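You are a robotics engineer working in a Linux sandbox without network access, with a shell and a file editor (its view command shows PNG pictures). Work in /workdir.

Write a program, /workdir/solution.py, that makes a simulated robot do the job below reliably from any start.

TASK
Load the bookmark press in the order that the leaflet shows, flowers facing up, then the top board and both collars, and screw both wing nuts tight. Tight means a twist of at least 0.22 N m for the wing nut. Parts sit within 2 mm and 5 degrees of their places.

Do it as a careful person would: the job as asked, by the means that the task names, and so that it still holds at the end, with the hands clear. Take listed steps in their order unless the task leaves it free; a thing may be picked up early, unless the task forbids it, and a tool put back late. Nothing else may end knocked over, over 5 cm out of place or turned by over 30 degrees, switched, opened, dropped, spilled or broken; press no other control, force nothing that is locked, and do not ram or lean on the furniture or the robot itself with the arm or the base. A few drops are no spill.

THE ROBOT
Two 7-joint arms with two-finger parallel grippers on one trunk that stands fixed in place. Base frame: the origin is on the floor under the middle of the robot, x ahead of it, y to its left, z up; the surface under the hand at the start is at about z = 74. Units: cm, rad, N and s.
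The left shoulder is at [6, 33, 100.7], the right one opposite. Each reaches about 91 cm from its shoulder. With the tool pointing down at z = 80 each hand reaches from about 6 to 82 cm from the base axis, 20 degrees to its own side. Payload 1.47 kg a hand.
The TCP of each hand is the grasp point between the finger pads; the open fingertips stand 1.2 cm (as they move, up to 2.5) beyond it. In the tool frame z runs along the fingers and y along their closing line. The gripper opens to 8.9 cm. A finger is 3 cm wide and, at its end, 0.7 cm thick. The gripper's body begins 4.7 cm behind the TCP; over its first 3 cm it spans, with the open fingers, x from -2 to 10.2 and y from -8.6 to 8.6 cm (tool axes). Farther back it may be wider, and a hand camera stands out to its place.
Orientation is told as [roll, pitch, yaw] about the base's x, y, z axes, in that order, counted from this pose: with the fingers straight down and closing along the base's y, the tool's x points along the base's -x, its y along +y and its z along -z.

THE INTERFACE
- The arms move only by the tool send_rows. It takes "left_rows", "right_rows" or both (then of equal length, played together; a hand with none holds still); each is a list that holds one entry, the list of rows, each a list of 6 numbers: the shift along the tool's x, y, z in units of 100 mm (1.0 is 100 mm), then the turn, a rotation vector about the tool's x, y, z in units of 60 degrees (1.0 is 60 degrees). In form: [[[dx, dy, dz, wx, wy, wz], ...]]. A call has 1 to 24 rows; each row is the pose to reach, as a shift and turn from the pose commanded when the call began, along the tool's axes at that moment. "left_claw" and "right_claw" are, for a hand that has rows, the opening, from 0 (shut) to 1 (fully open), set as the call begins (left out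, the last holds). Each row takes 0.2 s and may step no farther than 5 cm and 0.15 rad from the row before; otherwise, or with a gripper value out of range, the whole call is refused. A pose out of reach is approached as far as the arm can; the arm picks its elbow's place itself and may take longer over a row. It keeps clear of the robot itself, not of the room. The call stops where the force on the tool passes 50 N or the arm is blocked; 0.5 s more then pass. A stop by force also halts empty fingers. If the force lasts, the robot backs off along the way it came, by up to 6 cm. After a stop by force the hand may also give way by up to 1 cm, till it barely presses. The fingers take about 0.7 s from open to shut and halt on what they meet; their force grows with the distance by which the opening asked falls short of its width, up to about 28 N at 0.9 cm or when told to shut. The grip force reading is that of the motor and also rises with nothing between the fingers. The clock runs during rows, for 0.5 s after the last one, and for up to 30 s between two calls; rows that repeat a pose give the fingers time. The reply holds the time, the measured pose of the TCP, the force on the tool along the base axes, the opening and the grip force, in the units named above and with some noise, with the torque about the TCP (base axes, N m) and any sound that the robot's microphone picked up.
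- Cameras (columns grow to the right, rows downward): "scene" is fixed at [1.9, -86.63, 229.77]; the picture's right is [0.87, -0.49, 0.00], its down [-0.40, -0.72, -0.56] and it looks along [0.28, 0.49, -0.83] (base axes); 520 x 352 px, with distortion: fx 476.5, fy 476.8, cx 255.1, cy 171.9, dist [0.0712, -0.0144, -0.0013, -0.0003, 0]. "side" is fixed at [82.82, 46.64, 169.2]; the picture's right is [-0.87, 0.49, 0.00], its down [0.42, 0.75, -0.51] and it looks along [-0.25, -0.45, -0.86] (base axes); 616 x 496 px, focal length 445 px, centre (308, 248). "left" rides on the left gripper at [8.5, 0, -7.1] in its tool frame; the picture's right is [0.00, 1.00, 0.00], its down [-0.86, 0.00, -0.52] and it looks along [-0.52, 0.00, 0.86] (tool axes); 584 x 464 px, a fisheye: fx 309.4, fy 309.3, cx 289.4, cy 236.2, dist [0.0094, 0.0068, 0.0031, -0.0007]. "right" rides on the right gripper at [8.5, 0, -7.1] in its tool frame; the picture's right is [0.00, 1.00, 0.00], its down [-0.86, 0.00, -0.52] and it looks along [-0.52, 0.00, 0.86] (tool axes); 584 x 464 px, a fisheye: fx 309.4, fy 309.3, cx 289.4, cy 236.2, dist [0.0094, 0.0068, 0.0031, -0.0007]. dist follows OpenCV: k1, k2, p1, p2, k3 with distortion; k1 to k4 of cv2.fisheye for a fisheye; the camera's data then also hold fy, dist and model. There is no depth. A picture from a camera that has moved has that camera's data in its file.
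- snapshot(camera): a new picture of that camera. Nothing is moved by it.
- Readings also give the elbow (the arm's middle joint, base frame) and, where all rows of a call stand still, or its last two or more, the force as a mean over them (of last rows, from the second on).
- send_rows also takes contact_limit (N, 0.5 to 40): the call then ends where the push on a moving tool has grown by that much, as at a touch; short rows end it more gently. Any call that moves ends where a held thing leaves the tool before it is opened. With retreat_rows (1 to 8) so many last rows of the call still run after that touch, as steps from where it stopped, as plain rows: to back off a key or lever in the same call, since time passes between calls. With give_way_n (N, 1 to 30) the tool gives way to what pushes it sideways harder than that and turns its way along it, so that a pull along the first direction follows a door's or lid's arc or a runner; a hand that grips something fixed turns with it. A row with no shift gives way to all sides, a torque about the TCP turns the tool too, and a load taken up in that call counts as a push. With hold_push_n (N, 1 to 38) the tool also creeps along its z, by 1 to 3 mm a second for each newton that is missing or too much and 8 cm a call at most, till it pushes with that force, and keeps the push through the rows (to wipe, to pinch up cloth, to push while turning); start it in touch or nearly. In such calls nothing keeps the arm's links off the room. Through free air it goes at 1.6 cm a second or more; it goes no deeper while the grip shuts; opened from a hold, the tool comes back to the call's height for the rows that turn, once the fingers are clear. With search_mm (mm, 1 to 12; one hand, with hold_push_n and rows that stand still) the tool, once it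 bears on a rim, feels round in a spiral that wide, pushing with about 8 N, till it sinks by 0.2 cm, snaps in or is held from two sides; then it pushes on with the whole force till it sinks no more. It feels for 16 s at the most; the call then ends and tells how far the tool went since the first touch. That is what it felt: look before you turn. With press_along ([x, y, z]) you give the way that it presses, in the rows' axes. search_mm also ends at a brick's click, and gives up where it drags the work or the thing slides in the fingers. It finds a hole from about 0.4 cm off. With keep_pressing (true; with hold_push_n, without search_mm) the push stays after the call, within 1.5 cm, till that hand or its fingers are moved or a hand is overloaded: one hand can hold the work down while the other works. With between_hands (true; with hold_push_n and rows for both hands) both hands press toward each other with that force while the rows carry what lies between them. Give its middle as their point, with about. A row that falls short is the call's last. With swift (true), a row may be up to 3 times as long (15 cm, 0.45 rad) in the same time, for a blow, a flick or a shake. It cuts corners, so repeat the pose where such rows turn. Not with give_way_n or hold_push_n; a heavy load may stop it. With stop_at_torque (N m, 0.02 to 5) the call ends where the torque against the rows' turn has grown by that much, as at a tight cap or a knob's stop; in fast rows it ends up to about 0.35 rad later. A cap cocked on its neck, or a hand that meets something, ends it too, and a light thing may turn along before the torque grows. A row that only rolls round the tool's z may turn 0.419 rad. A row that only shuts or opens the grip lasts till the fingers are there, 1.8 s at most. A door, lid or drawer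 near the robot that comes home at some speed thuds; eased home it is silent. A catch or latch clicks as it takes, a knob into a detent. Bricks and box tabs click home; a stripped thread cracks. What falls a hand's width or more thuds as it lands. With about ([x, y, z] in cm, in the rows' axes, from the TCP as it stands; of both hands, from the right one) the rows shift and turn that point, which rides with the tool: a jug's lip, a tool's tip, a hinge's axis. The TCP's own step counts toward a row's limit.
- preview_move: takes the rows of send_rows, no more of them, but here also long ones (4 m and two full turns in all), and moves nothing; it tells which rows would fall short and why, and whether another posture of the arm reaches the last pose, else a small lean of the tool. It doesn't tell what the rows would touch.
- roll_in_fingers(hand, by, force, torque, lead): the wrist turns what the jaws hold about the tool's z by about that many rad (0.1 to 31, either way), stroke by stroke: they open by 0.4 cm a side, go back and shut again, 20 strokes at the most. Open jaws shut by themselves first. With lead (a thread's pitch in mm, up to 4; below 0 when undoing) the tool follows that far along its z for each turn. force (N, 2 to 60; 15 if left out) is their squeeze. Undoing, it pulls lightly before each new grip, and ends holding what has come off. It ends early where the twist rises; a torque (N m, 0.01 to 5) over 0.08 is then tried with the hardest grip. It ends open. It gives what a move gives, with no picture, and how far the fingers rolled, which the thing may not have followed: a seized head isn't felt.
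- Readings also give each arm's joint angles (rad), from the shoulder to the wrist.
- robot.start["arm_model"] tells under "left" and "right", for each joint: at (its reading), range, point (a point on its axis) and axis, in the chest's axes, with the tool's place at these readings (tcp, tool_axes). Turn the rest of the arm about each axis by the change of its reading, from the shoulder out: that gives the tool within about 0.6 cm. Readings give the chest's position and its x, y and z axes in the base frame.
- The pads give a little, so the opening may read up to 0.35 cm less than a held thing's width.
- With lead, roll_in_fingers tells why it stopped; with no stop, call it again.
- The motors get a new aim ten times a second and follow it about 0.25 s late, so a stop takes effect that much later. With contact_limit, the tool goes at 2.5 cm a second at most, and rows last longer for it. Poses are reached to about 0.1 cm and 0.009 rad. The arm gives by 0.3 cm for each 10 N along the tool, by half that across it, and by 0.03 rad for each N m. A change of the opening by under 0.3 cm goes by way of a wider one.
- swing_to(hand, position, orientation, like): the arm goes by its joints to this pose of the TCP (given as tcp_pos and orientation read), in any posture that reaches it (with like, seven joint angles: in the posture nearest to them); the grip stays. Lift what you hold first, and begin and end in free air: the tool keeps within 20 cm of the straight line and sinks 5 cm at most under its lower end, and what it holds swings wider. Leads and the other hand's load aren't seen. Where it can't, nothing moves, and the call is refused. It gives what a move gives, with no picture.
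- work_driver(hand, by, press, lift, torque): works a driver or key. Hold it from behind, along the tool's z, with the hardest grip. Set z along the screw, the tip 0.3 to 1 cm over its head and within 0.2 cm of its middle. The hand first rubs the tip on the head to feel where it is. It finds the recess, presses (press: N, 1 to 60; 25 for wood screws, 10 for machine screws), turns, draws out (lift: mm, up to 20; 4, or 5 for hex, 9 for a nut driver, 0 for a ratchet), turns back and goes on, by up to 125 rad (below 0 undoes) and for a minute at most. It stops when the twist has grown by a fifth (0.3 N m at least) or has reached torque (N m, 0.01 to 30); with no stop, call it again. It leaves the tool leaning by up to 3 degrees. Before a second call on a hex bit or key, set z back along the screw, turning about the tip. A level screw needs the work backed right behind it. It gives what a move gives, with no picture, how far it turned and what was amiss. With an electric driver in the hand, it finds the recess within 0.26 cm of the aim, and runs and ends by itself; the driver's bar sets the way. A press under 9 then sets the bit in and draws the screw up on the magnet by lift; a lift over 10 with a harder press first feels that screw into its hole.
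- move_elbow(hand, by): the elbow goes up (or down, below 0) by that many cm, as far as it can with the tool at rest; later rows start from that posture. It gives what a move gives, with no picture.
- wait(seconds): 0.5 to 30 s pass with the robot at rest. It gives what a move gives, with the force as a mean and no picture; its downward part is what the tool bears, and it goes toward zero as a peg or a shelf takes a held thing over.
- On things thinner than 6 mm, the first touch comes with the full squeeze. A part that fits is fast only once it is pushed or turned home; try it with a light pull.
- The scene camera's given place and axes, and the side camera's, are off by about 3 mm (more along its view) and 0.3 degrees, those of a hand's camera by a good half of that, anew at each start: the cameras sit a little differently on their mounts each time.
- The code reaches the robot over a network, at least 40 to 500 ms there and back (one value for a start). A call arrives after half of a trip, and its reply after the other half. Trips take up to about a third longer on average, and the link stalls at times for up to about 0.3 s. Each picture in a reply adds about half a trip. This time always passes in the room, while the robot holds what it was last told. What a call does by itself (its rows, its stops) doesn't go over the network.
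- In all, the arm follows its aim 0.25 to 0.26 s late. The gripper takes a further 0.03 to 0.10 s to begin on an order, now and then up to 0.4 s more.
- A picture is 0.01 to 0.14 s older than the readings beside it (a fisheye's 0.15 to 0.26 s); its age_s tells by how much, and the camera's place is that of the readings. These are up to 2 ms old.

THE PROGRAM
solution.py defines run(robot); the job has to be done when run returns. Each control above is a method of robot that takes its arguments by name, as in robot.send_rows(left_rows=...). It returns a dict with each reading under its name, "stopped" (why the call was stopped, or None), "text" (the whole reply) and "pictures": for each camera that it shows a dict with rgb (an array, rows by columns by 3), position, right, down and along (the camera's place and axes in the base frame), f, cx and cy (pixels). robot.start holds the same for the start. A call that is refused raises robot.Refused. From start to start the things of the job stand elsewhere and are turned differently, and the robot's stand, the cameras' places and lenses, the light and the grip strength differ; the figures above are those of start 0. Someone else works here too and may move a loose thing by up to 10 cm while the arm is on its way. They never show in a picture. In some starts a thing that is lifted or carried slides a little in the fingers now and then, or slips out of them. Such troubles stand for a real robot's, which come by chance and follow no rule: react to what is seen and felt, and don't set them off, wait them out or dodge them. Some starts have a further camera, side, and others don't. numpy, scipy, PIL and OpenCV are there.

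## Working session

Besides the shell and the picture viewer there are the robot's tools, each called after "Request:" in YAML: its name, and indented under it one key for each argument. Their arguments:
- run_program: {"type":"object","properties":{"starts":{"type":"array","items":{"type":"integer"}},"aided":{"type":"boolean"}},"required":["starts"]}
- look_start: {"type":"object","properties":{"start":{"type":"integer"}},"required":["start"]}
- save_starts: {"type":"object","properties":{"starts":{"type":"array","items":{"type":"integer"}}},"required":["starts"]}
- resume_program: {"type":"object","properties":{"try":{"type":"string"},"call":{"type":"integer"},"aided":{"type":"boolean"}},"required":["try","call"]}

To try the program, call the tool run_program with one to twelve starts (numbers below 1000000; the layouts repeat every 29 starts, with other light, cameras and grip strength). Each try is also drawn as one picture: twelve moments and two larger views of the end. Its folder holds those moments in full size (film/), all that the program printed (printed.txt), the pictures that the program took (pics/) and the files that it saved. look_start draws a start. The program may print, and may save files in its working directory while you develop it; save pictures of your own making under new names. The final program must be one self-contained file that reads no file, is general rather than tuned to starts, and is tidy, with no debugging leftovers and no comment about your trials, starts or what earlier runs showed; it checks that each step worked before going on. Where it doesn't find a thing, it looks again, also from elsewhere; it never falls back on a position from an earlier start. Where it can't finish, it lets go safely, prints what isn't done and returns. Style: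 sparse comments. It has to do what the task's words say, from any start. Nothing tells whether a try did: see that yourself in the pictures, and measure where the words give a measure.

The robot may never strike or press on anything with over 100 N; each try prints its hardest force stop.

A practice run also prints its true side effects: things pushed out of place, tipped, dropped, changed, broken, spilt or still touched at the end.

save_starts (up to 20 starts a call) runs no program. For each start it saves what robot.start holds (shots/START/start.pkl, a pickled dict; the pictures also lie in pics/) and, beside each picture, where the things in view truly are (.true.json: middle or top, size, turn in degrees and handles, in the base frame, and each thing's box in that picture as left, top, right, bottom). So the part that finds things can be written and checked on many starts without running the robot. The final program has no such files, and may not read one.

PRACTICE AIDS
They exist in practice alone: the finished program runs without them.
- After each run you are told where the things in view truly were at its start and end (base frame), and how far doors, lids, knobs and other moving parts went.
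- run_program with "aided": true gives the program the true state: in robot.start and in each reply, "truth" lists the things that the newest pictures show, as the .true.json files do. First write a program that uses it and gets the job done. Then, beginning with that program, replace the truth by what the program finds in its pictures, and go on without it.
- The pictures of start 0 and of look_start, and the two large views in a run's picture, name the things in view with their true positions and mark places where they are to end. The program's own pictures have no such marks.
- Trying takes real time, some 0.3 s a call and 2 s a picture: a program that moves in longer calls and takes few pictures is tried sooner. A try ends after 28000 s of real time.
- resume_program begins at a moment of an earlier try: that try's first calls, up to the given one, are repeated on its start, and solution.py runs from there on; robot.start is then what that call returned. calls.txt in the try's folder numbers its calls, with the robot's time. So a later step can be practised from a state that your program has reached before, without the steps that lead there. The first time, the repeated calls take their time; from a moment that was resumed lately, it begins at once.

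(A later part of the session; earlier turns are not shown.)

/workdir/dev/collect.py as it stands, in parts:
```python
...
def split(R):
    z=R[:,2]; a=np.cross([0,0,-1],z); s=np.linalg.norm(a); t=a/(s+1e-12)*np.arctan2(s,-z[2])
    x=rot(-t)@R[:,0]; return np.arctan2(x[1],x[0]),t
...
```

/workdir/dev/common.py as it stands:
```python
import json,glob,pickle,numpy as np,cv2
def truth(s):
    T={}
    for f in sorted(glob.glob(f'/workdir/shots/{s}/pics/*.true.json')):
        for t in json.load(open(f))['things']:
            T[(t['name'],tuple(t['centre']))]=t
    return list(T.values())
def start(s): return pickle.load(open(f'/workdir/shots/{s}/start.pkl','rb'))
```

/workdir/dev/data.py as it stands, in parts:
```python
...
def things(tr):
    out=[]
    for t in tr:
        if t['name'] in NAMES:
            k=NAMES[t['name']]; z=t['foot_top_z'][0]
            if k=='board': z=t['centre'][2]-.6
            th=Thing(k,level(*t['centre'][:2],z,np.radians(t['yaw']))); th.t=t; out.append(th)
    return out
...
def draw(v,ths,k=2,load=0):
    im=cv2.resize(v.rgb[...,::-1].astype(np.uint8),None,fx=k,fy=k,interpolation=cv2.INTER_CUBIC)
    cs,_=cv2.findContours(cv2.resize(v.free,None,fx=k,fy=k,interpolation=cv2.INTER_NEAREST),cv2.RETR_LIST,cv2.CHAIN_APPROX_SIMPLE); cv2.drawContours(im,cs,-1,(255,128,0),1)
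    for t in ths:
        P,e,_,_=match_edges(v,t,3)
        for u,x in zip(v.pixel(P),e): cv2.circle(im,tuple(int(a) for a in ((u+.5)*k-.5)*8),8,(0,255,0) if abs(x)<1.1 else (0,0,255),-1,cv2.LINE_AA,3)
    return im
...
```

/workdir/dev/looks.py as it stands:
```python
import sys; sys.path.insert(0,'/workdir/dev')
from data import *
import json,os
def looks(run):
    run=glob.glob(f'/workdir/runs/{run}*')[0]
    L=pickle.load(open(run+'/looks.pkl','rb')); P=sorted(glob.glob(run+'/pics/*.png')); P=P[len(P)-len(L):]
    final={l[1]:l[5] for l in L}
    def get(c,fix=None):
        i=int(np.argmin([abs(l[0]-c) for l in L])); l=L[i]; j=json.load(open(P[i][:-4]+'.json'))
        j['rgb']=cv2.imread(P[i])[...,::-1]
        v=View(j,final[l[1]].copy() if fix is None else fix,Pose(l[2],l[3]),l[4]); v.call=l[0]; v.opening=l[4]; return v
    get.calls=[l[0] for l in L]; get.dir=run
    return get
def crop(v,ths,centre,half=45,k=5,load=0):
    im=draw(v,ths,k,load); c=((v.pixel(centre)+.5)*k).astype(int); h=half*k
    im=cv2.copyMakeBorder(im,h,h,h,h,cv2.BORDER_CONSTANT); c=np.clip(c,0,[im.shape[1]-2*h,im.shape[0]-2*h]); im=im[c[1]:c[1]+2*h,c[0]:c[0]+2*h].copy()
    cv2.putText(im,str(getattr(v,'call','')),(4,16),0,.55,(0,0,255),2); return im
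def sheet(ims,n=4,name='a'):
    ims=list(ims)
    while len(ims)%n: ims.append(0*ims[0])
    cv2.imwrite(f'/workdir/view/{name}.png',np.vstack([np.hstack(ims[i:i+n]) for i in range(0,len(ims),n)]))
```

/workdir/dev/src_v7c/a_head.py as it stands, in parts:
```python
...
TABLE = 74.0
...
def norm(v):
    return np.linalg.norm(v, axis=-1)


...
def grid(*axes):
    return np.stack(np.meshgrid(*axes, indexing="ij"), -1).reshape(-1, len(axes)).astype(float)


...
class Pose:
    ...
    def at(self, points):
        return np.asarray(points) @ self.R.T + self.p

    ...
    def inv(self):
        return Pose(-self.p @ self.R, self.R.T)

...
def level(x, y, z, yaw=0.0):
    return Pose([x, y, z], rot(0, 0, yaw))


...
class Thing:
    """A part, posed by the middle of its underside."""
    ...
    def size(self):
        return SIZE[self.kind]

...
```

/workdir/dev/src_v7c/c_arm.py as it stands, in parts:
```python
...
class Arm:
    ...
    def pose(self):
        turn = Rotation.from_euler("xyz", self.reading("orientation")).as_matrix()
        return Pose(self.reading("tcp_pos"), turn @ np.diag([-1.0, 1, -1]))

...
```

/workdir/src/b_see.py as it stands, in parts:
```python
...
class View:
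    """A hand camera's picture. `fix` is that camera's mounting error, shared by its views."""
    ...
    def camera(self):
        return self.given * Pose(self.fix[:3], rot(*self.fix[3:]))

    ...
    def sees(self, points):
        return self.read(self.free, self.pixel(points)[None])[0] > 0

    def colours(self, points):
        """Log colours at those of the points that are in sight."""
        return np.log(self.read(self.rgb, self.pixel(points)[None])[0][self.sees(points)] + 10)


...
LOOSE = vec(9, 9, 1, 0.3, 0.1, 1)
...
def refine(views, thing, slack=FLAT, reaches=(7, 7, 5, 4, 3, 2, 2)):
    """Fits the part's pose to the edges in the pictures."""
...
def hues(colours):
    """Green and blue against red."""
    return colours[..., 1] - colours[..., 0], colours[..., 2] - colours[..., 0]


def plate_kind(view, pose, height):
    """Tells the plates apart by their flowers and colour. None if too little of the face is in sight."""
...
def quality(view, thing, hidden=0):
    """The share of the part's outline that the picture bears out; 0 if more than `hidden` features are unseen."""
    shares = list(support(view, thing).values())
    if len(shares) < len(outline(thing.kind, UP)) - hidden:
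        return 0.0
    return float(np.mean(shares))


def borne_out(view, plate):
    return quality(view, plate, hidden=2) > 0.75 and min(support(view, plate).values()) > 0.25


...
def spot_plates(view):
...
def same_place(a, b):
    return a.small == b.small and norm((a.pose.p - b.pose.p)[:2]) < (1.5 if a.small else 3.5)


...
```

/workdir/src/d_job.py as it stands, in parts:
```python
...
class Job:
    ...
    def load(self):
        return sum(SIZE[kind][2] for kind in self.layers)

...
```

View /workdir/view/a.png

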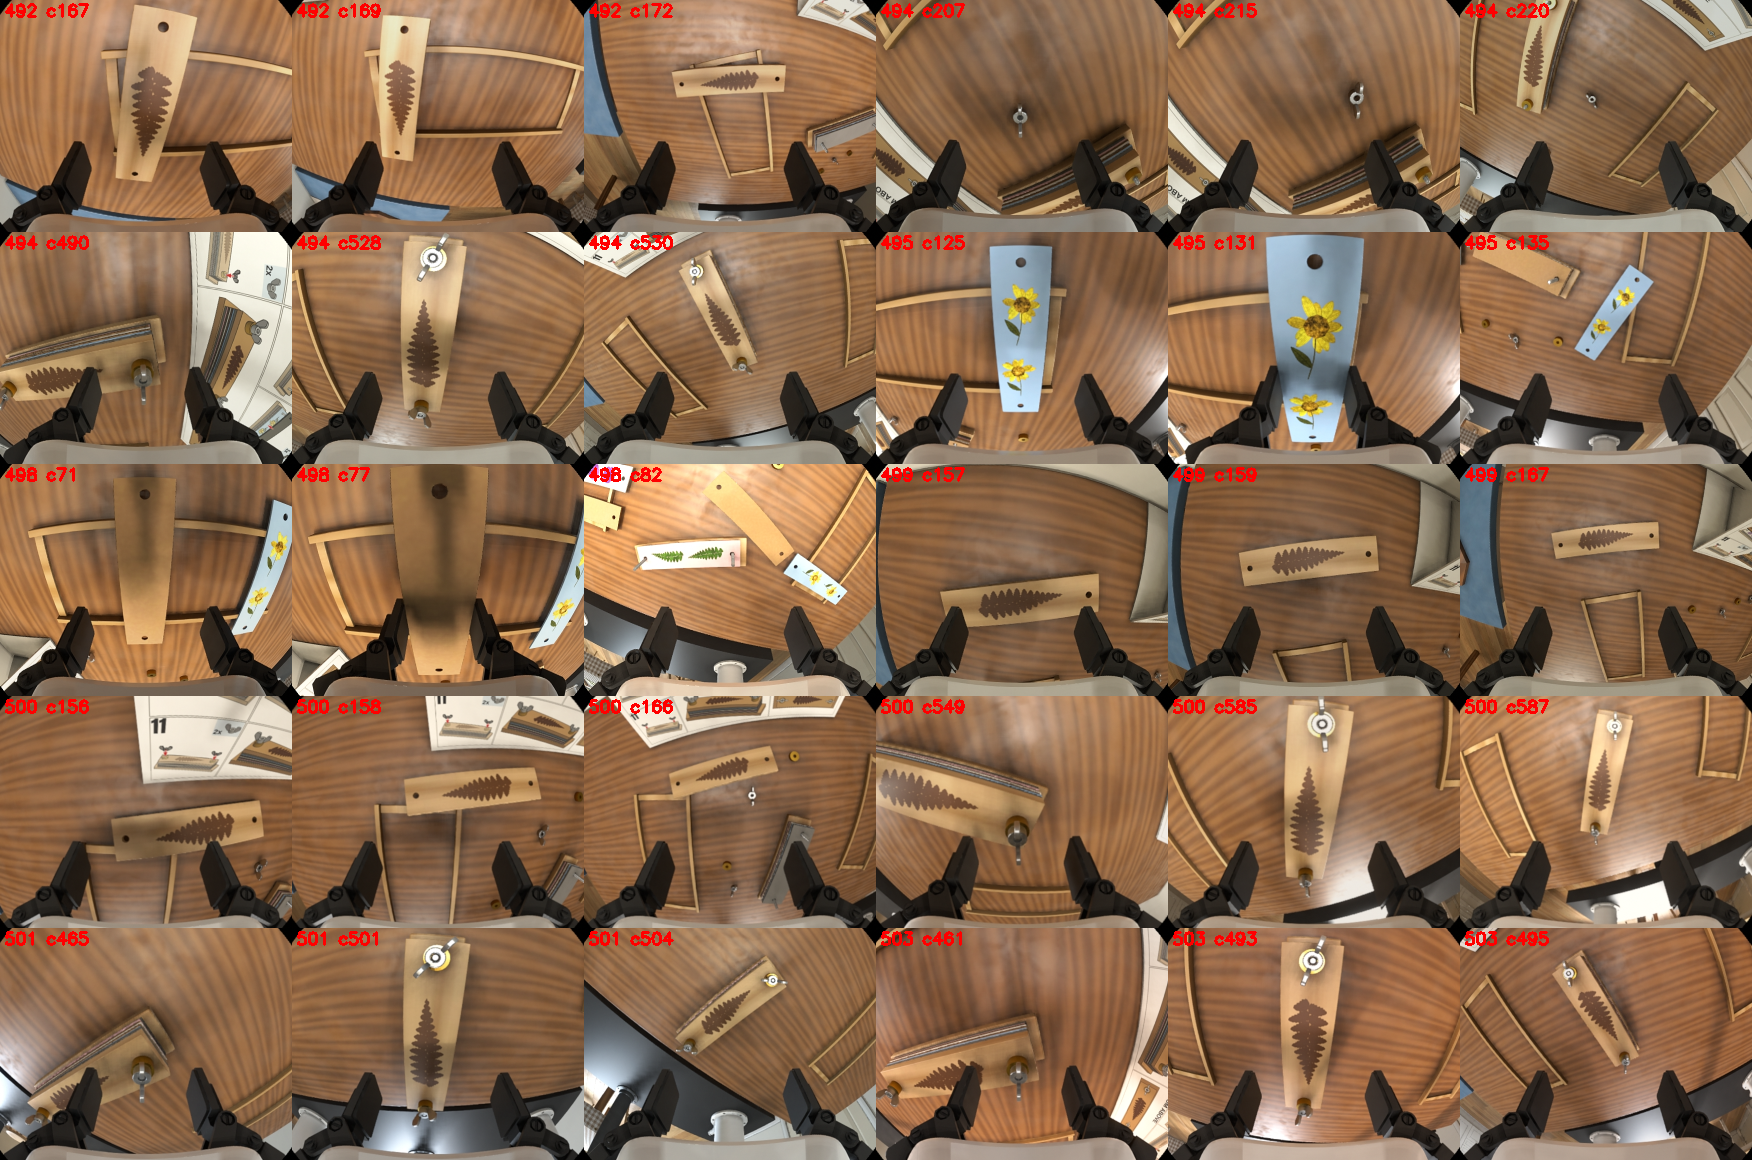

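Request:
run_program:
  starts: [504,505,506,507,508,509,510,511,512,513,514,515]

```text
start 504: the program ran to its end; ended at 1090 s after 550 calls; force stops 0; side effects: none; picture: runs/030_start504/film.png
truly, at the start (base frame, cm): press base middle [48.3, -18.9, 77.6], turned -8.0 degrees; felt pad middle [72.2, 21.9, 75.4], turned -89.0 degrees; pink blotter middle [58.5, -39.5, 75.3], turned -75.0 degrees; corrugated card middle [55.8, 21.6, 75.4], turned -89.0 degrees; white blotter middle [64.0, 21.7, 75.3], turned -89.0 degrees; corrugated card middle [66.4, -37.4, 75.4], turned -75.0 degrees; blue blotter middle [50.6, -41.5, 75.3], turned -75.0 degrees; felt pad middle [74.4, -35.3, 75.4], turned -75.0 degrees; top board middle [82.1, 30.2, 75.6], turned -94.0 degrees; brass collar middle [53.1, 7.8, 74.5], turned -74.0 degrees; brass collar middle [64.0, -12.8, 74.5], turned 33.0 degrees; wing nut middle [62.6, -7.5, 75.0], turned 121.0 degrees; wing nut middle [75.1, -5.8, 75.0], turned -163.0 degrees; layer rest middle [68.1, 21.8, 74.6], turned -89.0 degrees; layer rest middle [62.5, -38.4, 74.6], turned -75.0 degrees
truly, at the end (base frame, cm): press base middle [49.1, -19.0, 77.6], turned -9.0 degrees; felt pad middle [49.2, -19.0, 78.0], turned -10.0 degrees; pink blotter middle [49.2, -19.0, 76.2], turned -9.0 degrees; corrugated card middle [49.1, -19.0, 77.3], turned -9.0 degrees; white blotter middle [49.1, -19.0, 76.9], turned -9.0 degrees; corrugated card middle [49.2, -19.1, 76.6], turned -9.0 degrees; blue blotter middle [49.2, -19.0, 77.6], turned -9.0 degrees; felt pad middle [49.2, -19.0, 75.8], turned -9.0 degrees; top board middle [49.2, -19.1, 78.9], turned -9.0 degrees; brass collar middle [40.5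, -17.7, 80.0], turned -103.0 degrees; brass collar middle [57.8, -20.3, 80.0], turned -10.0 degrees; wing nut middle [40.4, -17.6, 81.5], turned -148.0 degrees; wing nut middle [57.8, -20.4, 81.5], turned -155.0 degrees

start 505: the program ran to its end; ended at 1077 s after 545 calls; force stops 0; side effects: none; picture: runs/030_start505/film.png
truly, at the start (base frame, cm): press base middle [53.4, -1.4, 77.6], turned 96.0 degrees; felt pad middle [60.1, 26.4, 75.4], turned -102.0 degrees; pink blotter middle [50.9, -32.4, 75.3], turned -110.0 degrees; corrugated card middle [44.1, 30.0, 75.4], turned -102.0 degrees; white blotter middle [52.1, 28.2, 75.3], turned -102.0 degrees; corrugated card middle [58.6, -35.2, 75.4], turned -110.0 degrees; blue blotter middle [43.2, -29.6, 75.3], turned -110.0 degrees; felt pad middle [66.3, -38.0, 75.4], turned -110.0 degrees; top board middle [84.5, 31.1, 74.6], turned 124.0 degrees; brass collar middle [84.5, -31.0, 74.5], turned 29.0 degrees; brass collar middle [71.0, -19.0, 74.5], turned 69.0 degrees; wing nut middle [62.9, -3.4, 75.0], turned -20.0 degrees; wing nut middle [43.9, 1.7, 75.0], turned 135.0 degrees; layer rest middle [54.8, -33.8, 74.6], turned -110.0 degrees; layer rest middle [56.1, 27.3, 74.6], turned -102.0 degrees
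truly, at the end (base frame, cm): press base middle [52.7, -3.5, 77.6], turned 89.0 degrees; felt pad middle [52.6, -3.5, 78.0], turned 89.0 degrees; pink blotter middle [52.7, -3.4, 76.2], turned -91.0 degrees; corrugated card middle [52.7, -3.5, 77.3], turned 89.0 degrees; white blotter middle [52.7, -3.4, 76.9], turned 89.0 degrees; corrugated card middle [52.6, -3.4, 76.6], turned -91.0 degrees; blue blotter middle [52.6, -3.6, 77.6], turned -91.0 degrees; felt pad middle [52.7, -3.4, 75.8], turned -91.0 degrees; top board middle [52.6, -3.4, 78.9], turned -91.0 degrees; brass collar middle [52.8, 5.3, 80.0], turned 56.0 degrees; brass collar middle [52.6, -12.3, 80.0], turned 72.0 degrees; wing nut middle [52.7, -12.3, 81.5], turned 36.0 degrees; wing nut middle [52.8, 5.3, 81.5], turned -141.0 degrees; layer rest middle [54.8, -33.8, 74.6], turned -110.0 degrees; layer rest middle [56.1, 27.3, 74.6], turned -102.0 degrees

start 506: the program ran to its end; ended at 1164 s after 582 calls; force stops 0; side effects: none; picture: runs/030_start506/film.png
truly, at the start (base frame, cm): press base middle [59.6, -2.4, 77.6], turned 25.0 degrees; felt pad middle [71.6, 24.0, 75.4], turned -80.0 degrees; pink blotter middle [57.9, -35.8, 75.3], turned -79.0 degrees; corrugated card middle [55.5, 21.2, 75.4], turned -80.0 degrees; white blotter middle [63.6, 22.6, 75.3], turned -80.0 degrees; corrugated card middle [66.0, -34.2, 75.4], turned -79.0 degrees; blue blotter middle [49.9, -37.3, 75.3], turned -79.0 degrees; felt pad middle [74.0, -32.7, 75.4], turned -79.0 degrees; top board middle [86.8, 31.8, 74.9], turned -97.0 degrees; brass collar middle [57.1, -15.8, 74.5], turned 166.0 degrees; brass collar middle [85.3, -7.5, 74.5], turned -33.0 degrees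; wing nut middle [77.0, 8.0, 75.0], turned 160.0 degrees; wing nut middle [74.9, -12.8, 75.0], turned 157.0 degrees; battery candle middle [67.8, 81.5, 77.2], turned -90.0 degrees; layer rest middle [62.0, -35.0, 74.6], turned -79.0 degrees; lantern roof middle [80.5, 77.5, 76.7], turned -90.0 degrees
truly, at the end (base frame, cm): press base middle [60.4, -3.4, 77.6], turned 27.0 degrees; felt pad middle [60.4, -3.3, 78.0], turned 27.0 degrees; pink blotter middle [60.5, -3.3, 76.2], turned 26.0 degrees; corrugated card middle [60.4, -3.3, 77.3], turned 26.0 degrees; white blotter middle [60.5, -3.3, 76.9], turned 26.0 degrees; corrugated card middle [60.4, -3.3, 76.6], turned 27.0 degrees; blue blotter middle [60.3, -3.2, 77.6], turned 27.0 degrees; felt pad middle [60.4, -3.3, 75.8], turned 27.0 degrees; top board middle [60.4, -3.4, 78.9], turned -153.0 degrees; brass collar middle [52.6, -7.3, 80.0], turned 160.0 degrees; brass collar middle [68.2, 0.6, 80.0], turned -17.0 degrees; wing nut middle [68.2, 0.6, 81.5], turned 159.0 degrees; wing nut middle [52.5, -7.3, 81.5], turned -138.0 degrees

start 507: the program ran to its end; ended at 1104 s after 532 calls; force stops 0; side effects: none; picture: runs/030_start507/film.png
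truly, at the start (base frame, cm): press base middle [46.8, -13.2, 77.6], turned 9.0 degrees; felt pad middle [65.0, 22.9, 75.4], turned -86.0 degrees; pink blotter middle [55.6, -30.4, 75.3], turned -93.0 degrees; corrugated card middle [48.7, 21.7, 75.4], turned -86.0 degrees; white blotter middle [56.8, 22.3, 75.3], turned -86.0 degrees; corrugated card middle [63.8, -30.9, 75.4], turned -93.0 degrees; blue blotter middle [47.4, -30.0, 75.3], turned -93.0 degrees; felt pad middle [72.0, -31.3, 75.4], turned -93.0 degrees; top board middle [86.5, 26.4, 74.9], turned 177.0 degrees; brass collar middle [57.3, 8.8, 74.5], turned 47.0 degrees; brass collar middle [58.8, -5.6, 74.5], turned -87.0 degrees; wing nut middle [70.3, 0.9, 75.0], turned 31.0 degrees; wing nut middle [41.9, 0.7, 75.0], turned 69.0 degrees; layer rest middle [59.7, -30.7, 74.6], turned -93.0 degrees; layer rest middle [60.9, 22.6, 74.6], turned -86.0 degrees
truly, at the end (base frame, cm): press base middle [45.9, -12.2, 77.6], turned 6.0 degrees; felt pad middle [46.0, -12.2, 78.0], turned 6.0 degrees; pink blotter middle [45.8, -12.1, 76.2], turned -175.0 degrees; corrugated card middle [45.9, -12.2, 76.6], turned -175.0 degrees; white blotter middle [45.9, -12.1, 76.9], turned 6.0 degrees; corrugated card middle [45.8, -12.1, 77.3], turned -175.0 degrees; blue blotter middle [45.8, -12.2, 77.6], turned -175.0 degrees; felt pad middle [45.8, -12.1, 75.8], turned -175.0 degrees; top board middle [45.9, -12.1, 78.9], turned -175.0 degrees; brass collar middle [54.6, -11.3, 80.0], turned 28.0 degrees; brass collar middle [37.1, -13.0, 80.0], turned -165.0 degrees; wing nut middle [54.6, -11.3, 81.5], turned -30.0 degrees; wing nut middle [37.1, -13.1, 81.5], turned 118.0 degrees

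start 508: the program ran to its end; ended at 1032 s after 578 calls; force stops 0; side effects: none; picture: runs/030_start508/film.png
truly, at the start (base frame, cm): press base middle [38.3, -4.0, 77.6], turned -177.0 degrees; felt pad middle [61.3, 23.3, 75.4], turned -105.0 degrees; pink blotter middle [52.2, -33.9, 75.3], turned -91.0 degrees; corrugated card middle [45.4, 27.5, 75.4], turned -105.0 degrees; white blotter middle [53.4, 25.4, 75.3], turned -105.0 degrees; corrugated card middle [60.4, -34.0, 75.4], turned -91.0 degrees; blue blotter middle [44.0, -33.7, 75.3], turned -91.0 degrees; felt pad middle [68.6, -34.2, 75.4], turned -91.0 degrees; top board middle [69.2, 21.2, 75.8], turned -105.0 degrees; brass collar middle [55.8, -2.7, 74.5], turned -76.0 degrees; brass collar middle [70.9, -16.2, 74.5], turned -137.0 degrees; wing nut middle [48.9, 7.2, 75.0], turned 60.0 degrees; wing nut middle [63.0, -8.1, 75.0], turned 124.0 degrees; layer rest middle [56.3, -33.9, 74.6], turned -91.0 degrees; layer rest middle [57.3, 24.3, 74.6], turned -105.0 degrees
truly, at the end (base frame, cm): press base middle [40.0, -4.1, 77.6], turned -180.0 degrees; felt pad middle [40.1, -4.2, 78.0], turned -179.0 degrees; pink blotter middle [40.1, -4.0, 76.2], turned -180.0 degrees; corrugated card middle [39.9, -4.0, 77.3], turned -179.0 degrees; white blotter middle [40.0, -4.1, 76.9], turned -180.0 degrees; corrugated card middle [40.0, -4.1, 76.6], turned 0.0 degrees; blue blotter middle [40.1, -4.2, 77.6], turned 0.0 degrees; felt pad middle [40.0, -4.1, 75.8], turned 0.0 degrees; top board middle [40.1, -4.2, 78.9], turned -180.0 degrees; brass collar middle [31.2, -4.2, 80.0], turned -128.0 degrees; brass collar middle [48.8, -4.1, 80.0], turned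 -110.0 degrees; wing nut middle [48.8, -4.1, 81.5], turned 140.0 degrees; wing nut middle [31.2, -4.2, 81.5], turned -115.0 degrees; layer rest middle [56.3, -33.9, 74.6], turned -91.0 degrees

start 509: the program ran to its end; ended at 273 s after 138 calls; force stops 0; side effects: none; picture: runs/030_start509/film.png
truly, at the start (base frame, cm): press base middle [43.9, 1.4, 77.6], turned -24.0 degrees; felt pad middle [59.5, 22.5, 75.4], turned -102.0 degrees; pink blotter middle [54.6, -26.6, 75.3], turned -82.0 degrees; corrugated card middle [43.5, 25.9, 75.4], turned -102.0 degrees; white blotter middle [51.5, 24.2, 75.3], turned -102.0 degrees; corrugated card middle [62.7, -25.5, 75.4], turned -82.0 degrees; blue blotter middle [46.5, -27.7, 75.3], turned -82.0 degrees; felt pad middle [70.9, -24.4, 75.4], turned -82.0 degrees; top board middle [81.0, 32.4, 74.6], turned 138.0 degrees; brass collar middle [76.3, 14.0, 74.5], turned -36.0 degrees; brass collar middle [66.9, -5.0, 74.5], turned -143.0 degrees; wing nut middle [50.9, -9.5, 75.0], turned 56.0 degrees; wing nut middle [59.1, -0.2, 75.0], turned 173.0 degrees; layer rest middle [55.5, 23.3, 74.6], turned -102.0 degrees; layer rest middle [58.7, -26.1, 74.6], turned -82.0 degrees
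truly, at the end (base frame, cm): press base middle [43.9, 1.4, 77.6], turned -24.0 degrees; felt pad middle [59.5, 22.5, 75.4], turned -102.0 degrees; pink blotter middle [43.9, 1.4, 76.2], turned -24.0 degrees; corrugated card middle [43.5, 25.9, 75.4], turned -102.0 degrees; white blotter middle [43.9, 1.4, 76.9], turned 156.0 degrees; corrugated card middle [44.0, 1.4, 76.6], turned -24.0 degrees; blue blotter middle [46.5, -27.7, 75.3], turned -82.0 degrees; felt pad middle [43.9, 1.4, 75.8], turned -24.0 degrees; top board middle [81.0, 32.4, 74.6], turned 138.0 degrees; brass collar middle [76.3, 14.0, 74.5], turned -36.0 degrees; brass collar middle [66.9, -5.0, 74.5], turned -143.0 degrees; wing nut middle [50.9, -9.5, 75.0], turned 56.0 degrees; wing nut middle [59.1, -0.2, 75.0], turned 173.0 degrees
Not done: card, blue, felt, board, collar, collar, nut, nut (no card is to be seen)

start 510: the program ran to its end; ended at 1030 s after 526 calls; force stops 0; side effects: none; picture: runs/030_start510/film.png
truly, at the start (base frame, cm): press base middle [65.8, 6.8, 77.6], turned -43.0 degrees; felt pad middle [57.8, 30.4, 75.4], turned -100.0 degrees; pink blotter middle [57.3, -21.0, 75.3], turned -92.0 degrees; corrugated card middle [41.7, 33.3, 75.4], turned -100.0 degrees; white blotter middle [49.8, 31.8, 75.3], turned -100.0 degrees; corrugated card middle [65.5, -21.2, 75.4], turned -92.0 degrees; blue blotter middle [49.1, -20.7, 75.3], turned -92.0 degrees; felt pad middle [73.7, -21.4, 75.4], turned -92.0 degrees; top board middle [65.9, 28.9, 75.8], turned -100.0 degrees; brass collar middle [34.9, 3.0, 74.5], turned 172.0 degrees; brass collar middle [64.6, -6.2, 74.5], turned -148.0 degrees; wing nut middle [39.8, 14.9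, 75.0], turned -168.0 degrees; wing nut middle [50.1, 10.1, 75.0], turned 26.0 degrees; layer rest middle [53.8, 31.1, 74.6], turned -100.0 degrees; layer rest middle [61.4, -21.1, 74.6], turned -92.0 degrees
truly, at the end (base frame, cm): press base middle [62.4, 6.5, 77.6], turned -44.0 degrees; felt pad middle [62.4, 6.5, 75.8], turned 136.0 degrees; pink blotter middle [62.4, 6.4, 76.2], turned 136.0 degrees; corrugated card middle [62.4, 6.5, 77.3], turned 136.0 degrees; white blotter middle [62.4, 6.4, 76.9], turned 136.0 degrees; corrugated card middle [62.4, 6.5, 76.6], turned 136.0 degrees; blue blotter middle [62.5, 6.4, 77.6], turned -43.0 degrees; felt pad middle [62.4, 6.5, 78.0], turned 136.0 degrees; top board middle [62.4, 6.5, 78.9], turned 136.0 degrees; brass collar middle [68.8, 0.5, 80.0], turned -171.0 degrees; brass collar middle [56.0, 12.6, 80.0], turned -136.0 degrees; wing nut middle [68.8, 0.4, 81.5], turned 176.0 degrees; wing nut middle [56.0, 12.6, 81.5], turned -174.0 degrees; layer rest middle [53.8, 31.1, 74.6], turned -100.0 degrees

start 511: the program ran to its end; ended at 1109 s after 532 calls; force stops 0; side effects: none; picture: runs/030_start511/film.png
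truly, at the start (base frame, cm): press base middle [50.0, -0.5, 77.6], turned 10.0 degrees; felt pad middle [61.2, 27.8, 75.4], turned -80.0 degrees; pink blotter middle [46.4, -30.7, 75.3], turned -81.0 degrees; corrugated card middle [45.0, 25.0, 75.4], turned -80.0 degrees; white blotter middle [53.1, 26.4, 75.3], turned -80.0 degrees; corrugated card middle [54.5, -29.4, 75.4], turned -81.0 degrees; blue blotter middle [38.3, -31.9, 75.3], turned -81.0 degrees; felt pad middle [62.6, -28.2, 75.4], turned -81.0 degrees; top board middle [82.0, 36.0, 74.9], turned 38.0 degrees; brass collar middle [72.1, 12.4, 74.5], turned -137.0 degrees; brass collar middle [69.0, -3.2, 74.5], turned 36.0 degrees; wing nut middle [53.4, 11.1, 75.0], turned -23.0 degrees; wing nut middle [70.8, -13.5, 75.0], turned 122.0 degrees; layer rest middle [50.4, -30.0, 74.6], turned -81.0 degrees; layer rest middle [57.1, 27.1, 74.6], turned -80.0 degrees
truly, at the end (base frame, cm): press base middle [50.3, -0.2, 77.6], turned 7.0 degrees; felt pad middle [50.4, -0.2, 78.0], turned 8.0 degrees; pink blotter middle [50.4, -0.3, 76.2], turned 8.0 degrees; corrugated card middle [50.4, -0.2, 77.3], turned 8.0 degrees; white blotter middle [50.4, -0.2, 76.9], turned 8.0 degrees; corrugated card middle [50.3, -0.2, 76.6], turned 8.0 degrees; blue blotter middle [50.5, -0.2, 77.6], turned 8.0 degrees; felt pad middle [50.4, -0.2, 75.8], turned 8.0 degrees; top board middle [50.5, -0.2, 78.9], turned 8.0 degrees; brass collar middle [41.6, -1.4, 80.0], turned -167.0 degrees; brass collar middle [59.1, 0.9, 80.0], turned 39.0 degrees; wing nut middle [41.6, -1.3, 81.5], turned -38.0 degrees; wing nut middle [59.1, 0.9, 81.5], turned -25.0 degrees; layer rest middle [50.4, -30.0, 74.6], turned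 -81.0 degrees; layer rest middle [57.1, 27.1, 74.6], turned -80.0 degrees

start 512: the program ran to its end; ended at 1102 s after 570 calls; force stops 0; side effects: none; picture: runs/030_start512/film.png
truly, at the start (base frame, cm): press base middle [44.7, -8.2, 77.6], turned -13.0 degrees; felt pad middle [65.8, 30.7, 75.4], turned -88.0 degrees; pink blotter middle [60.7, -27.0, 75.3], turned -76.0 degrees; corrugated card middle [49.4, 30.2, 75.4], turned -88.0 degrees; white blotter middle [57.6, 30.5, 75.3], turned -88.0 degrees; corrugated card middle [68.7, -25.1, 75.4], turned -76.0 degrees; blue blotter middle [52.8, -29.0, 75.3], turned -76.0 degrees; felt pad middle [76.7, -23.2, 75.4], turned -76.0 degrees; top board middle [75.4, 40.0, 75.6], turned -96.0 degrees; brass collar middle [45.7, 3.3, 74.5], turned -179.0 degrees; brass collar middle [60.0, 9.2, 74.5], turned 134.0 degrees; wing nut middle [78.9, -6.1, 75.0], turned 29.0 degrees; wing nut middle [89.5, -25.5, 75.0], turned 115.0 degrees; layer rest middle [64.7, -26.1, 74.6], turned -76.0 degrees; layer rest middle [61.7, 30.6, 74.6], turned -88.0 degrees
truly, at the end (base frame, cm): press base middle [43.0, -8.6, 77.6], turned -14.0 degrees; felt pad middle [43.0, -8.6, 78.0], turned -14.0 degrees; pink blotter middle [43.1, -8.6, 76.2], turned -14.0 degrees; corrugated card middle [42.9, -8.5, 77.3], turned -14.0 degrees; white blotter middle [43.1, -8.6, 76.9], turned -14.0 degrees; corrugated card middle [43.1, -8.5, 76.6], turned -14.0 degrees; blue blotter middle [43.0, -8.6, 77.6], turned -14.0 degrees; felt pad middle [43.0, -8.6, 75.8], turned -14.0 degrees; top board middle [43.0, -8.6, 78.9], turned 166.0 degrees; brass collar middle [34.4, -6.5, 80.0], turned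 147.0 degrees; brass collar middle [51.6, -10.7, 80.0], turned 114.0 degrees; wing nut middle [34.5, -6.5, 81.5], turned 43.0 degrees; wing nut middle [51.6, -10.7, 81.5], turned -152.0 degrees

start 513: the program ran to its end; ended at 934 s after 515 calls; force stops 0; side effects: none; picture: runs/030_start513/film.png
truly, at the start (base frame, cm): press base middle [55.1, -4.6, 77.6], turned -91.0 degrees; felt pad middle [63.6, 25.2, 75.4], turned -81.0 degrees; pink blotter middle [47.2, -34.1, 75.3], turned -102.0 degrees; corrugated card middle [47.4, 22.7, 75.4], turned -81.0 degrees; white blotter middle [55.5, 23.9, 75.3], turned -81.0 degrees; corrugated card middle [55.2, -35.9, 75.4], turned -102.0 degrees; blue blotter middle [39.2, -32.4, 75.3], turned -102.0 degrees; felt pad middle [63.2, -37.6, 75.4], turned -102.0 degrees; top board middle [75.3, 30.0, 75.8], turned -86.0 degrees; brass collar middle [65.0, 3.0, 74.5], turned -159.0 degrees; brass collar middle [62.5, 7.1, 74.5], turned 79.0 degrees; wing nut middle [47.7, 2.8, 75.0], turned -114.0 degrees; wing nut middle [74.9, 11.8, 75.0], turned 99.0 degrees; layer rest middle [59.6, 24.5, 74.6], turned -81.0 degrees; layer rest middle [51.2, -35.0, 74.6], turned -102.0 degrees
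truly, at the end (base frame, cm): press base middle [54.9, -6.9, 77.6], turned -92.0 degrees; felt pad middle [55.0, -6.9, 78.0], turned -92.0 degrees; pink blotter middle [55.0, -6.9, 76.2], turned -92.0 degrees; corrugated card middle [55.0, -6.9, 77.3], turned -92.0 degrees; white blotter middle [55.0, -6.9, 76.9], turned -92.0 degrees; corrugated card middle [55.0, -6.9, 76.6], turned -92.0 degrees; blue blotter middle [55.0, -6.9, 77.6], turned -92.0 degrees; felt pad middle [55.0, -6.9, 75.8], turned -92.0 degrees; top board middle [55.1, -6.9, 78.9], turned -92.0 degrees; brass collar middle [54.7, -15.7, 80.0], turned -170.0 degrees; brass collar middle [55.3, 2.0, 80.0], turned 80.0 degrees; wing nut middle [55.2, 1.9, 81.5], turned -24.0 degrees; wing nut middle [54.7, -15.6, 81.5], turned 141.0 degrees; layer rest middle [51.2, -35.0, 74.6], turned -102.0 degrees

start 514: the program ran to its end; ended at 1217 s after 669 calls; force stops 0; side effects: none; picture: runs/030_start514/film.png
truly, at the start (base frame, cm): press base middle [52.5, 10.2, 77.6], turned -4.0 degrees; felt pad middle [65.0, 32.4, 75.4], turned -96.0 degrees; pink blotter middle [48.1, -27.2, 75.3], turned -93.0 degrees; corrugated card middle [48.7, 34.1, 75.4], turned -96.0 degrees; white blotter middle [56.9, 33.2, 75.3], turned -96.0 degrees; corrugated card middle [56.3, -27.6, 75.4], turned -93.0 degrees; blue blotter middle [39.9, -26.8, 75.3], turned -93.0 degrees; felt pad middle [64.5, -28.0, 75.4], turned -93.0 degrees; top board middle [80.3, 38.1, 75.5], turned 173.0 degrees; brass collar middle [69.6, -3.2, 74.5], turned 141.0 degrees; brass collar middle [46.2, -9.0, 74.5], turned -100.0 degrees; wing nut middle [36.1, 9.7, 75.0], turned 151.0 degrees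; wing nut middle [43.5, 2.0, 75.0], turned 22.0 degrees; layer rest middle [52.2, -27.4, 74.6], turned -93.0 degrees; layer rest middle [60.9, 32.8, 74.6], turned -96.0 degrees; leaflet middle [89.1, 1.0, 87.3], turned -90.0 degrees
truly, at the end (base frame, cm): press base middle [51.7, 8.6, 77.6], turned -7.0 degrees; felt pad middle [51.5, 8.5, 78.0], turned 173.0 degrees; pink blotter middle [51.5, 8.6, 76.2], turned 173.0 degrees; corrugated card middle [51.7, 8.7, 77.3], turned 173.0 degrees; white blotter middle [51.7, 8.6, 76.9], turned 173.0 degrees; corrugated card middle [51.7, 8.5, 76.6], turned 173.0 degrees; blue blotter middle [51.6, 8.7, 77.6], turned 174.0 degrees; felt pad middle [51.6, 8.6, 75.8], turned 173.0 degrees; top board middle [51.6, 8.6, 78.9], turned -7.0 degrees; brass collar middle [60.3, 7.5, 80.0], turned 147.0 degrees; brass collar middle [42.9, 9.6, 80.0], turned -102.0 degrees; wing nut middle [60.4, 7.5, 81.5], turned -138.0 degrees; wing nut middle [42.9, 9.6, 81.5], turned 156.0 degrees; layer rest middle [52.2, -27.4, 74.6], turned -93.0 degrees

start 515: the program ran to its end; ended at 1312 s after 636 calls; force stops 0; side effects: none; picture: runs/030_start515/film.png
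truly, at the start (base frame, cm): press base middle [67.8, 8.5, 77.6], turned -94.0 degrees; felt pad middle [68.9, 37.9, 75.4], turned -99.0 degrees; pink blotter middle [66.0, -16.7, 75.3], turned -97.0 degrees; corrugated card middle [52.7, 40.5, 75.4], turned -99.0 degrees; white blotter middle [60.8, 39.2, 75.3], turned -99.0 degrees; corrugated card middle [74.2, -17.7, 75.4], turned -97.0 degrees; blue blotter middle [57.9, -15.8, 75.3], turned -97.0 degrees; felt pad middle [82.3, -18.6, 75.4], turned -97.0 degrees; top board middle [90.2, 45.4, 74.6], turned -96.0 degrees; brass collar middle [59.5, 17.5, 74.5], turned 89.0 degrees; brass collar middle [49.2, 13.3, 74.5], turned -20.0 degrees; wing nut middle [82.6, 10.2, 75.0], turned 108.0 degrees; wing nut middle [46.6, -1.3, 75.0], turned -148.0 degrees; layer rest middle [64.9, 38.6, 74.6], turned -99.0 degrees; layer rest middle [70.1, -17.2, 74.6], turned -97.0 degrees
truly, at the end (base frame, cm): press base middle [68.3, 8.0, 77.6], turned -95.0 degrees; felt pad middle [68.3, 8.0, 75.8], turned 85.0 degrees; pink blotter middle [68.4, 7.9, 76.2], turned -95.0 degrees; corrugated card middle [68.3, 7.9, 76.6], turned 85.0 degrees; white blotter middle [68.3, 7.9, 76.9], turned 85.0 degrees; corrugated card middle [68.4, 8.0, 77.3], turned -95.0 degrees; blue blotter middle [68.3, 7.9, 77.6], turned -95.0 degrees; felt pad middle [68.4, 7.9, 78.0], turned -95.0 degrees; top board middle [68.4, 7.9, 78.9], turned 85.0 degrees; brass collar middle [69.1, 16.7, 80.0], turned 118.0 degrees; brass collar middle [67.6, -0.8, 80.0], turned -10.0 degrees; wing nut middle [67.5, -0.8, 81.5], turned -115.0 degrees; wing nut middle [69.1, 16.8, 81.5], turned -159.0 degrees
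```

```bash
cd /workdir && cat > dev/raw.py <<'EOF'
import sys; sys.path.insert(0,'/workdir/dev')
from looks import *
CAM=Pose([8.5,0,-7.1],np.array([[0,1,0],[-0.857,0,-0.515],[-0.515,0,0.857]]).T)
def raw(run):
    d=glob.glob(f'/workdir/runs/{run}*')[0]
    calls=[l.split() for l in open(d+'/calls.txt') if l[0].isdigit()]
    snaps=[int(c[0]) for c in calls if c[3]=='snapshot']; P=sorted(glob.glob(d+'/pics/*.png'))[-len(snaps):]
    fix={'left':np.zeros(6),'right':np.zeros(6)}
    def get(i,opening=8.86):
        j=json.load(open(P[i][:-4]+'.json')); j['rgb']=cv2.imread(P[i])[...,::-1]
        u,_,w=np.linalg.svd(np.array([j[k] for k in('right','down','along')],float).T)
        v=View(j,fix['left' if 'left' in P[i] else 'right'],Pose(j['position'],u@w)*CAM.inv(),opening); v.call=snaps[i]; v.path=P[i]; return v
    get.n=len(P); get.calls=snaps
    return get
EOF
cat > /tmp/t5.py <<'EOF'
import sys; sys.path.insert(0,'/workdir/dev')
from raw import *
g=raw('030_start509'); T=Thing('card',level(43.5,25.9,75.2,np.radians(-102))); ims=[]
for i in list(range(14))+list(range(g.n-16,g.n)):
    v=g(i)
    if not v.sees(T.pose.p[None])[0]: continue
    f=refine([v],T,LOOSE,(7,6,4,4,3,3,2,2))
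    found=[(t.kind,round(t.score,2)) for t in spot_plates(v) if same_place(t,T)]
    face=v.colours(f.pose.at(grid(np.linspace(-7.5,7.5,40),np.linspace(-2,2,11),[.4])))
    print(i,v.call,v.path[-9:],v.camera.p.round(),found,round(quality(v,f),2),plate_kind(v,f.pose,.4),np.exp(np.median(face,0))-10,np.median(hues(face),1))
    if len(ims)<6 and 'left' in v.path: ims.append(draw(v,[f],1))
sheet(ims,3)
EOF
python /tmp/t5.py
```

```text
0 4 _left.png [ 55.  36. 112.] [('felt', 0.92)] 0.93 felt [197.01 163.96 121.99] [-0.18 -0.45]
1 6 _left.png [ 71.  36. 114.] [] 0.0 card [160.84 132.31  95.13] [-0.18 -0.48]
3 10 _left.png [ 55.   9. 112.] [('felt', 0.94)] 0.94 felt [201.48 167.61 124.59] [-0.18 -0.45]
4 12 _left.png [46. 18. 99.] [('card', 0.98)] 0.97 card [172.01 141.68 102.91] [-0.19 -0.48]
5 14 _left.png [60. 22. 95.] [] 0.0 card [187.93 154.52 114.05] [-0.18 -0.47]
6 16 _left.png [49. 32. 99.] [('card', 0.97)] 0.98 card [164.28 134.84  98.12] [-0.19 -0.48]
10 25 right.png [ 55.  -9. 112.] [('felt', 0.92)] 0.92 felt [226.43 201.52 157.35] [-0.11 -0.35]
36 103 _left.png [ 55.  36. 112.] [('card', 0.94)] 0.93 card [202.9  167.76 124.69] [-0.18 -0.46]
37 105 _left.png [ 71.  36. 114.] [] 0.0 card [164.89 135.31  97.59] [-0.18 -0.49]
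39 109 _left.png [ 55.   9. 112.] [('card', 0.92)] 0.93 card [192.22 159.56 118.1 ] [-0.18 -0.45]
43 118 right.png [ 55.  -9. 112.] [('felt', 0.92)] 0.92 felt [232.09 209.15 164.52] [-0.1  -0.33]
46 124 right.png [ 63. -16. 107.] [] 0.0 card [199.34 164.61 121.9 ] [-0.18 -0.46]
48 129 _left.png [ 49.  43. 105.] [('felt', 0.98)] 0.98 felt [226.12 190.68 143.39] [-0.16 -0.43]
50 133 _left.png [ 62.  16. 107.] [] 0.0 card [141.16 115.15  82.49] [-0.19 -0.49]
51 135 _left.png [ 49.  16. 105.] [('felt', 0.93)] 0.95 felt [208.79 174.32 130.49] [-0.17 -0.44]
```

View /workdir/view/a.png

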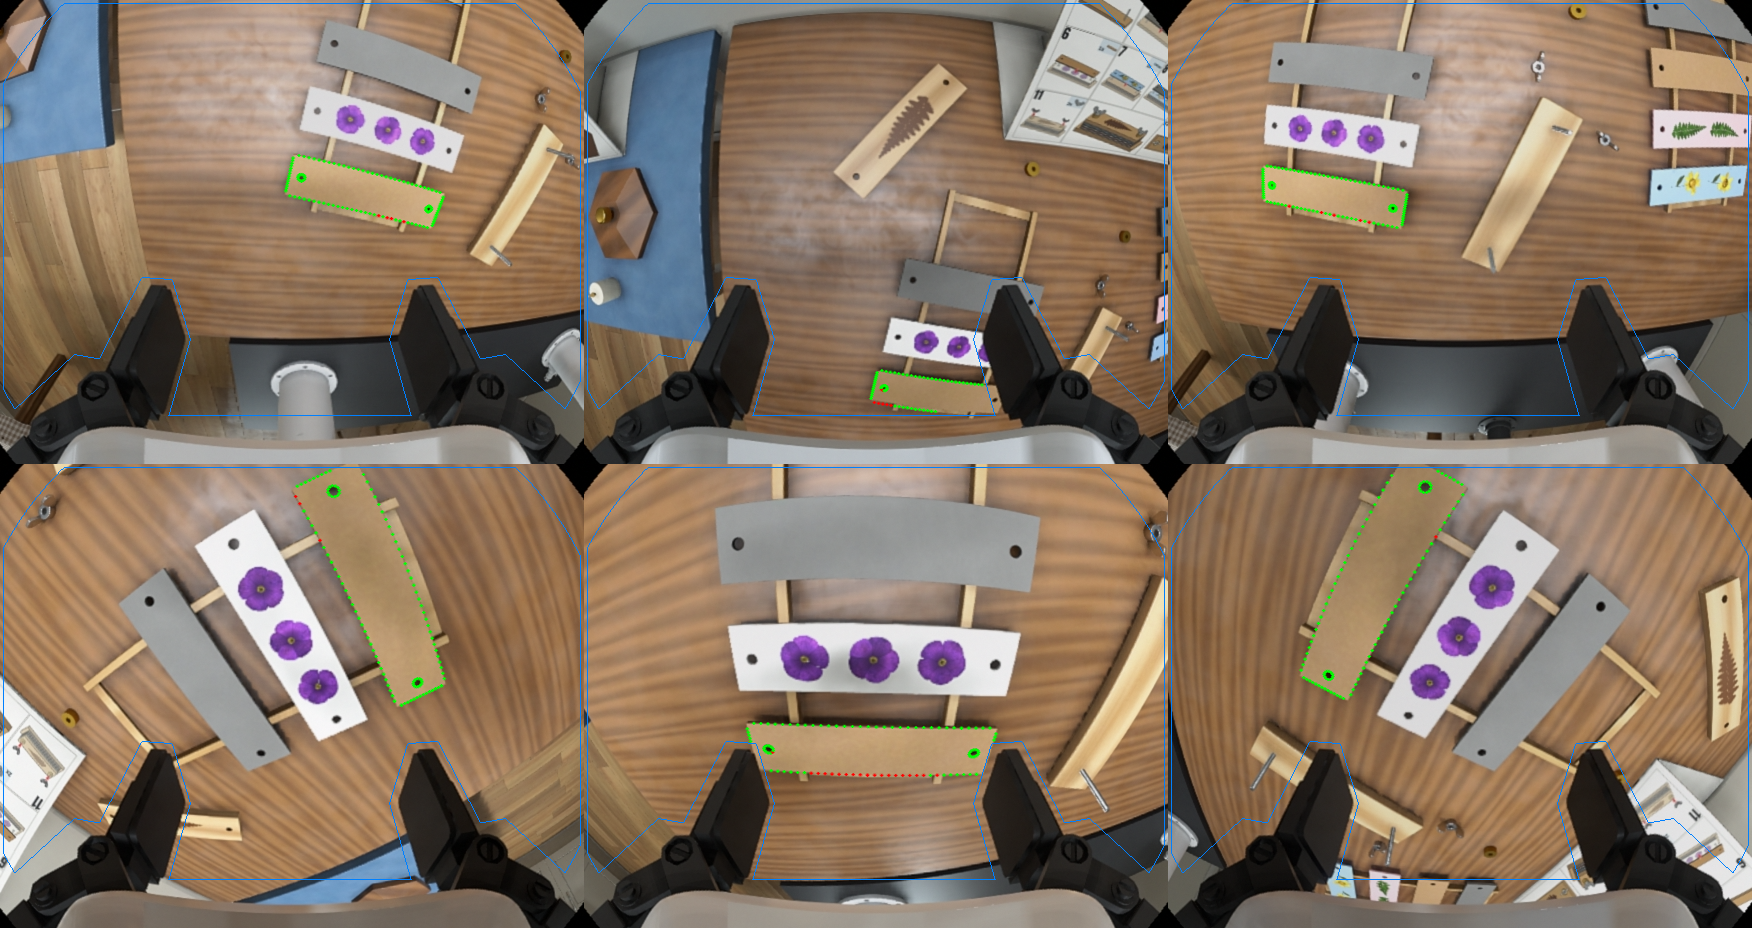

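```bash
cd /workdir && cat dev/plan.py | head -20; for b in $(ls runs | cut -c1-3 | uniq); do echo -n "$b:$(ls -d runs/${b}_*/pics 2>/dev/null | wc -l) "; done; echo; ls shots | wc -l; ls shots | sort -n | tr '\n' ' ' | cut -c1-400; ls shots/1 shots/1/pics
```

```text
import sys; sys.path.insert(0,'/workdir/dev')
from data import *
from common import truth, start
import types,time,itertools
S.debug=lambda *a:None
def world(s):
    tr=truth(s); rb=types.SimpleNamespace(start=start(s)); job=Job(rb)
    T=things(tr); job.base=[t for t in T if t.kind=='base'][0]; job.loose=[t for t in T if t.kind!='base']
    for t in job.loose: t.score=2
    job.rests=[Thing('rest',level(*t['centre'][:2],74,np.radians(t['yaw']))) for t in tr if t['name']=='layer rest']
    L=[t for t in tr if t['name']=='leaflet']
    job.leaflet=level(L[0]['centre'][0]-9.65,L[0]['centre'][1],74) if L else None
    job.active=job.arms[0]
    return job
if __name__=='__main__':
  for s in (map(int,sys.argv[1:]) if sys.argv[1:] else range(29)):
    job=world(s); t0=time.time(); out=[]
    studs=[job.base.pose.at([e*STUD_X,0,STUD_TOP+4.2]) for e in (-1,1)]
    sp=[max(a.spare_reach(p,pointing_down(p,0).R) for a in job.arms) for p in studs]
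    for kind in ORDER+('collar','collar','nut','nut'):
003:0 004:0 005:0 006:0 007:0 008:0 009:0 010:0 011:0 012:0 013:0 014:0 015:0 016:0 017:0 018:0 019:0 020:0 021:0 022:0 023:0 024:0 025:12 026:12 027:12 028:12 029:12 030:12 
29
0 1 2 3 4 5 6 7 8 9 10 11 12 13 14 15 16 17 18 19 20 21 22 23 24 25 26 27 28 
shots/1:
pics
start.pkl

shots/1/pics:
000_left.json
000_left.png
000_left.true.json
000_right.json
000_right.png
000_right.true.json
000_scene.json
000_scene.png
000_scene.true.json
000_side.json
000_side.png
000_side.true.json
```

```bash
cd /workdir && cat > dev/hues.py <<'EOF'
import sys; sys.path.insert(0,'/workdir/dev')
from raw import *
from common import truth
def views():
    for d in sorted(glob.glob('/workdir/runs/*/pics')):
        name=d.split('/')[-2]; g=raw(name)
        for i in range(14): yield int(name.split('start')[1]),i,g(i)
    for d in sorted(glob.glob('/workdir/shots/*')):
        for h in ('left','right'):
            p=f'{d}/pics/000_{h}'; j=json.load(open(p+'.json')); j['rgb']=cv2.imread(p+'.png')[...,::-1]
            u,_,w=np.linalg.svd(np.array([j[k] for k in('right','down','along')],float).T)
            v=View(j,np.zeros(6),Pose(j['position'],u@w)*CAM.inv(),8.86); v.path=p+'.png'
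            yield int(d.split('/')[-1]),-1,v
if __name__=='__main__':
    W={s:things(truth(s)) for s in range(29)}; out=[]
    for s,i,v in views():
        P=grid(np.arange(33,78,1.5),np.arange(-54,55,1.5),[TABLE]); P=P[norm((P-v.camera.p)[:,:2])<45]
        table=np.median(hues(v.colours(P)),1)
        body=np.median(v.rgb[440:460,200:380].reshape(-1,3),0)
        for T in W[s%29]:
            if T.small or not v.sees(T.pose.p[None])[0] or T.kind=='board': continue
            f=refine([v],T,LOOSE,(7,6,4,4,3,3,2,2))
            if T.kind!='base' and not borne_out(v,f): continue
            k=plate_kind(v,f.pose,f.size[2])
            if not k: continue
            face=v.colours(f.pose.at(grid(np.linspace(-7.5,7.5,40),np.linspace(-2,2,11),[f.size[2]])))
            out.append(dict(s=s,i=i,path=v.path,kind=T.kind,k=k,face=face.astype(np.float16),table=table,body=body,pose=(f.pose.p,f.pose.R),q=quality(v,f)))
    pickle.dump(out,open('/tmp/hues.pkl','wb')); print(len(out))
EOF
time python dev/hues.py
```

```text
4653
real	1m16.370s
user	1m9.277s
sys	0m3.049s
```

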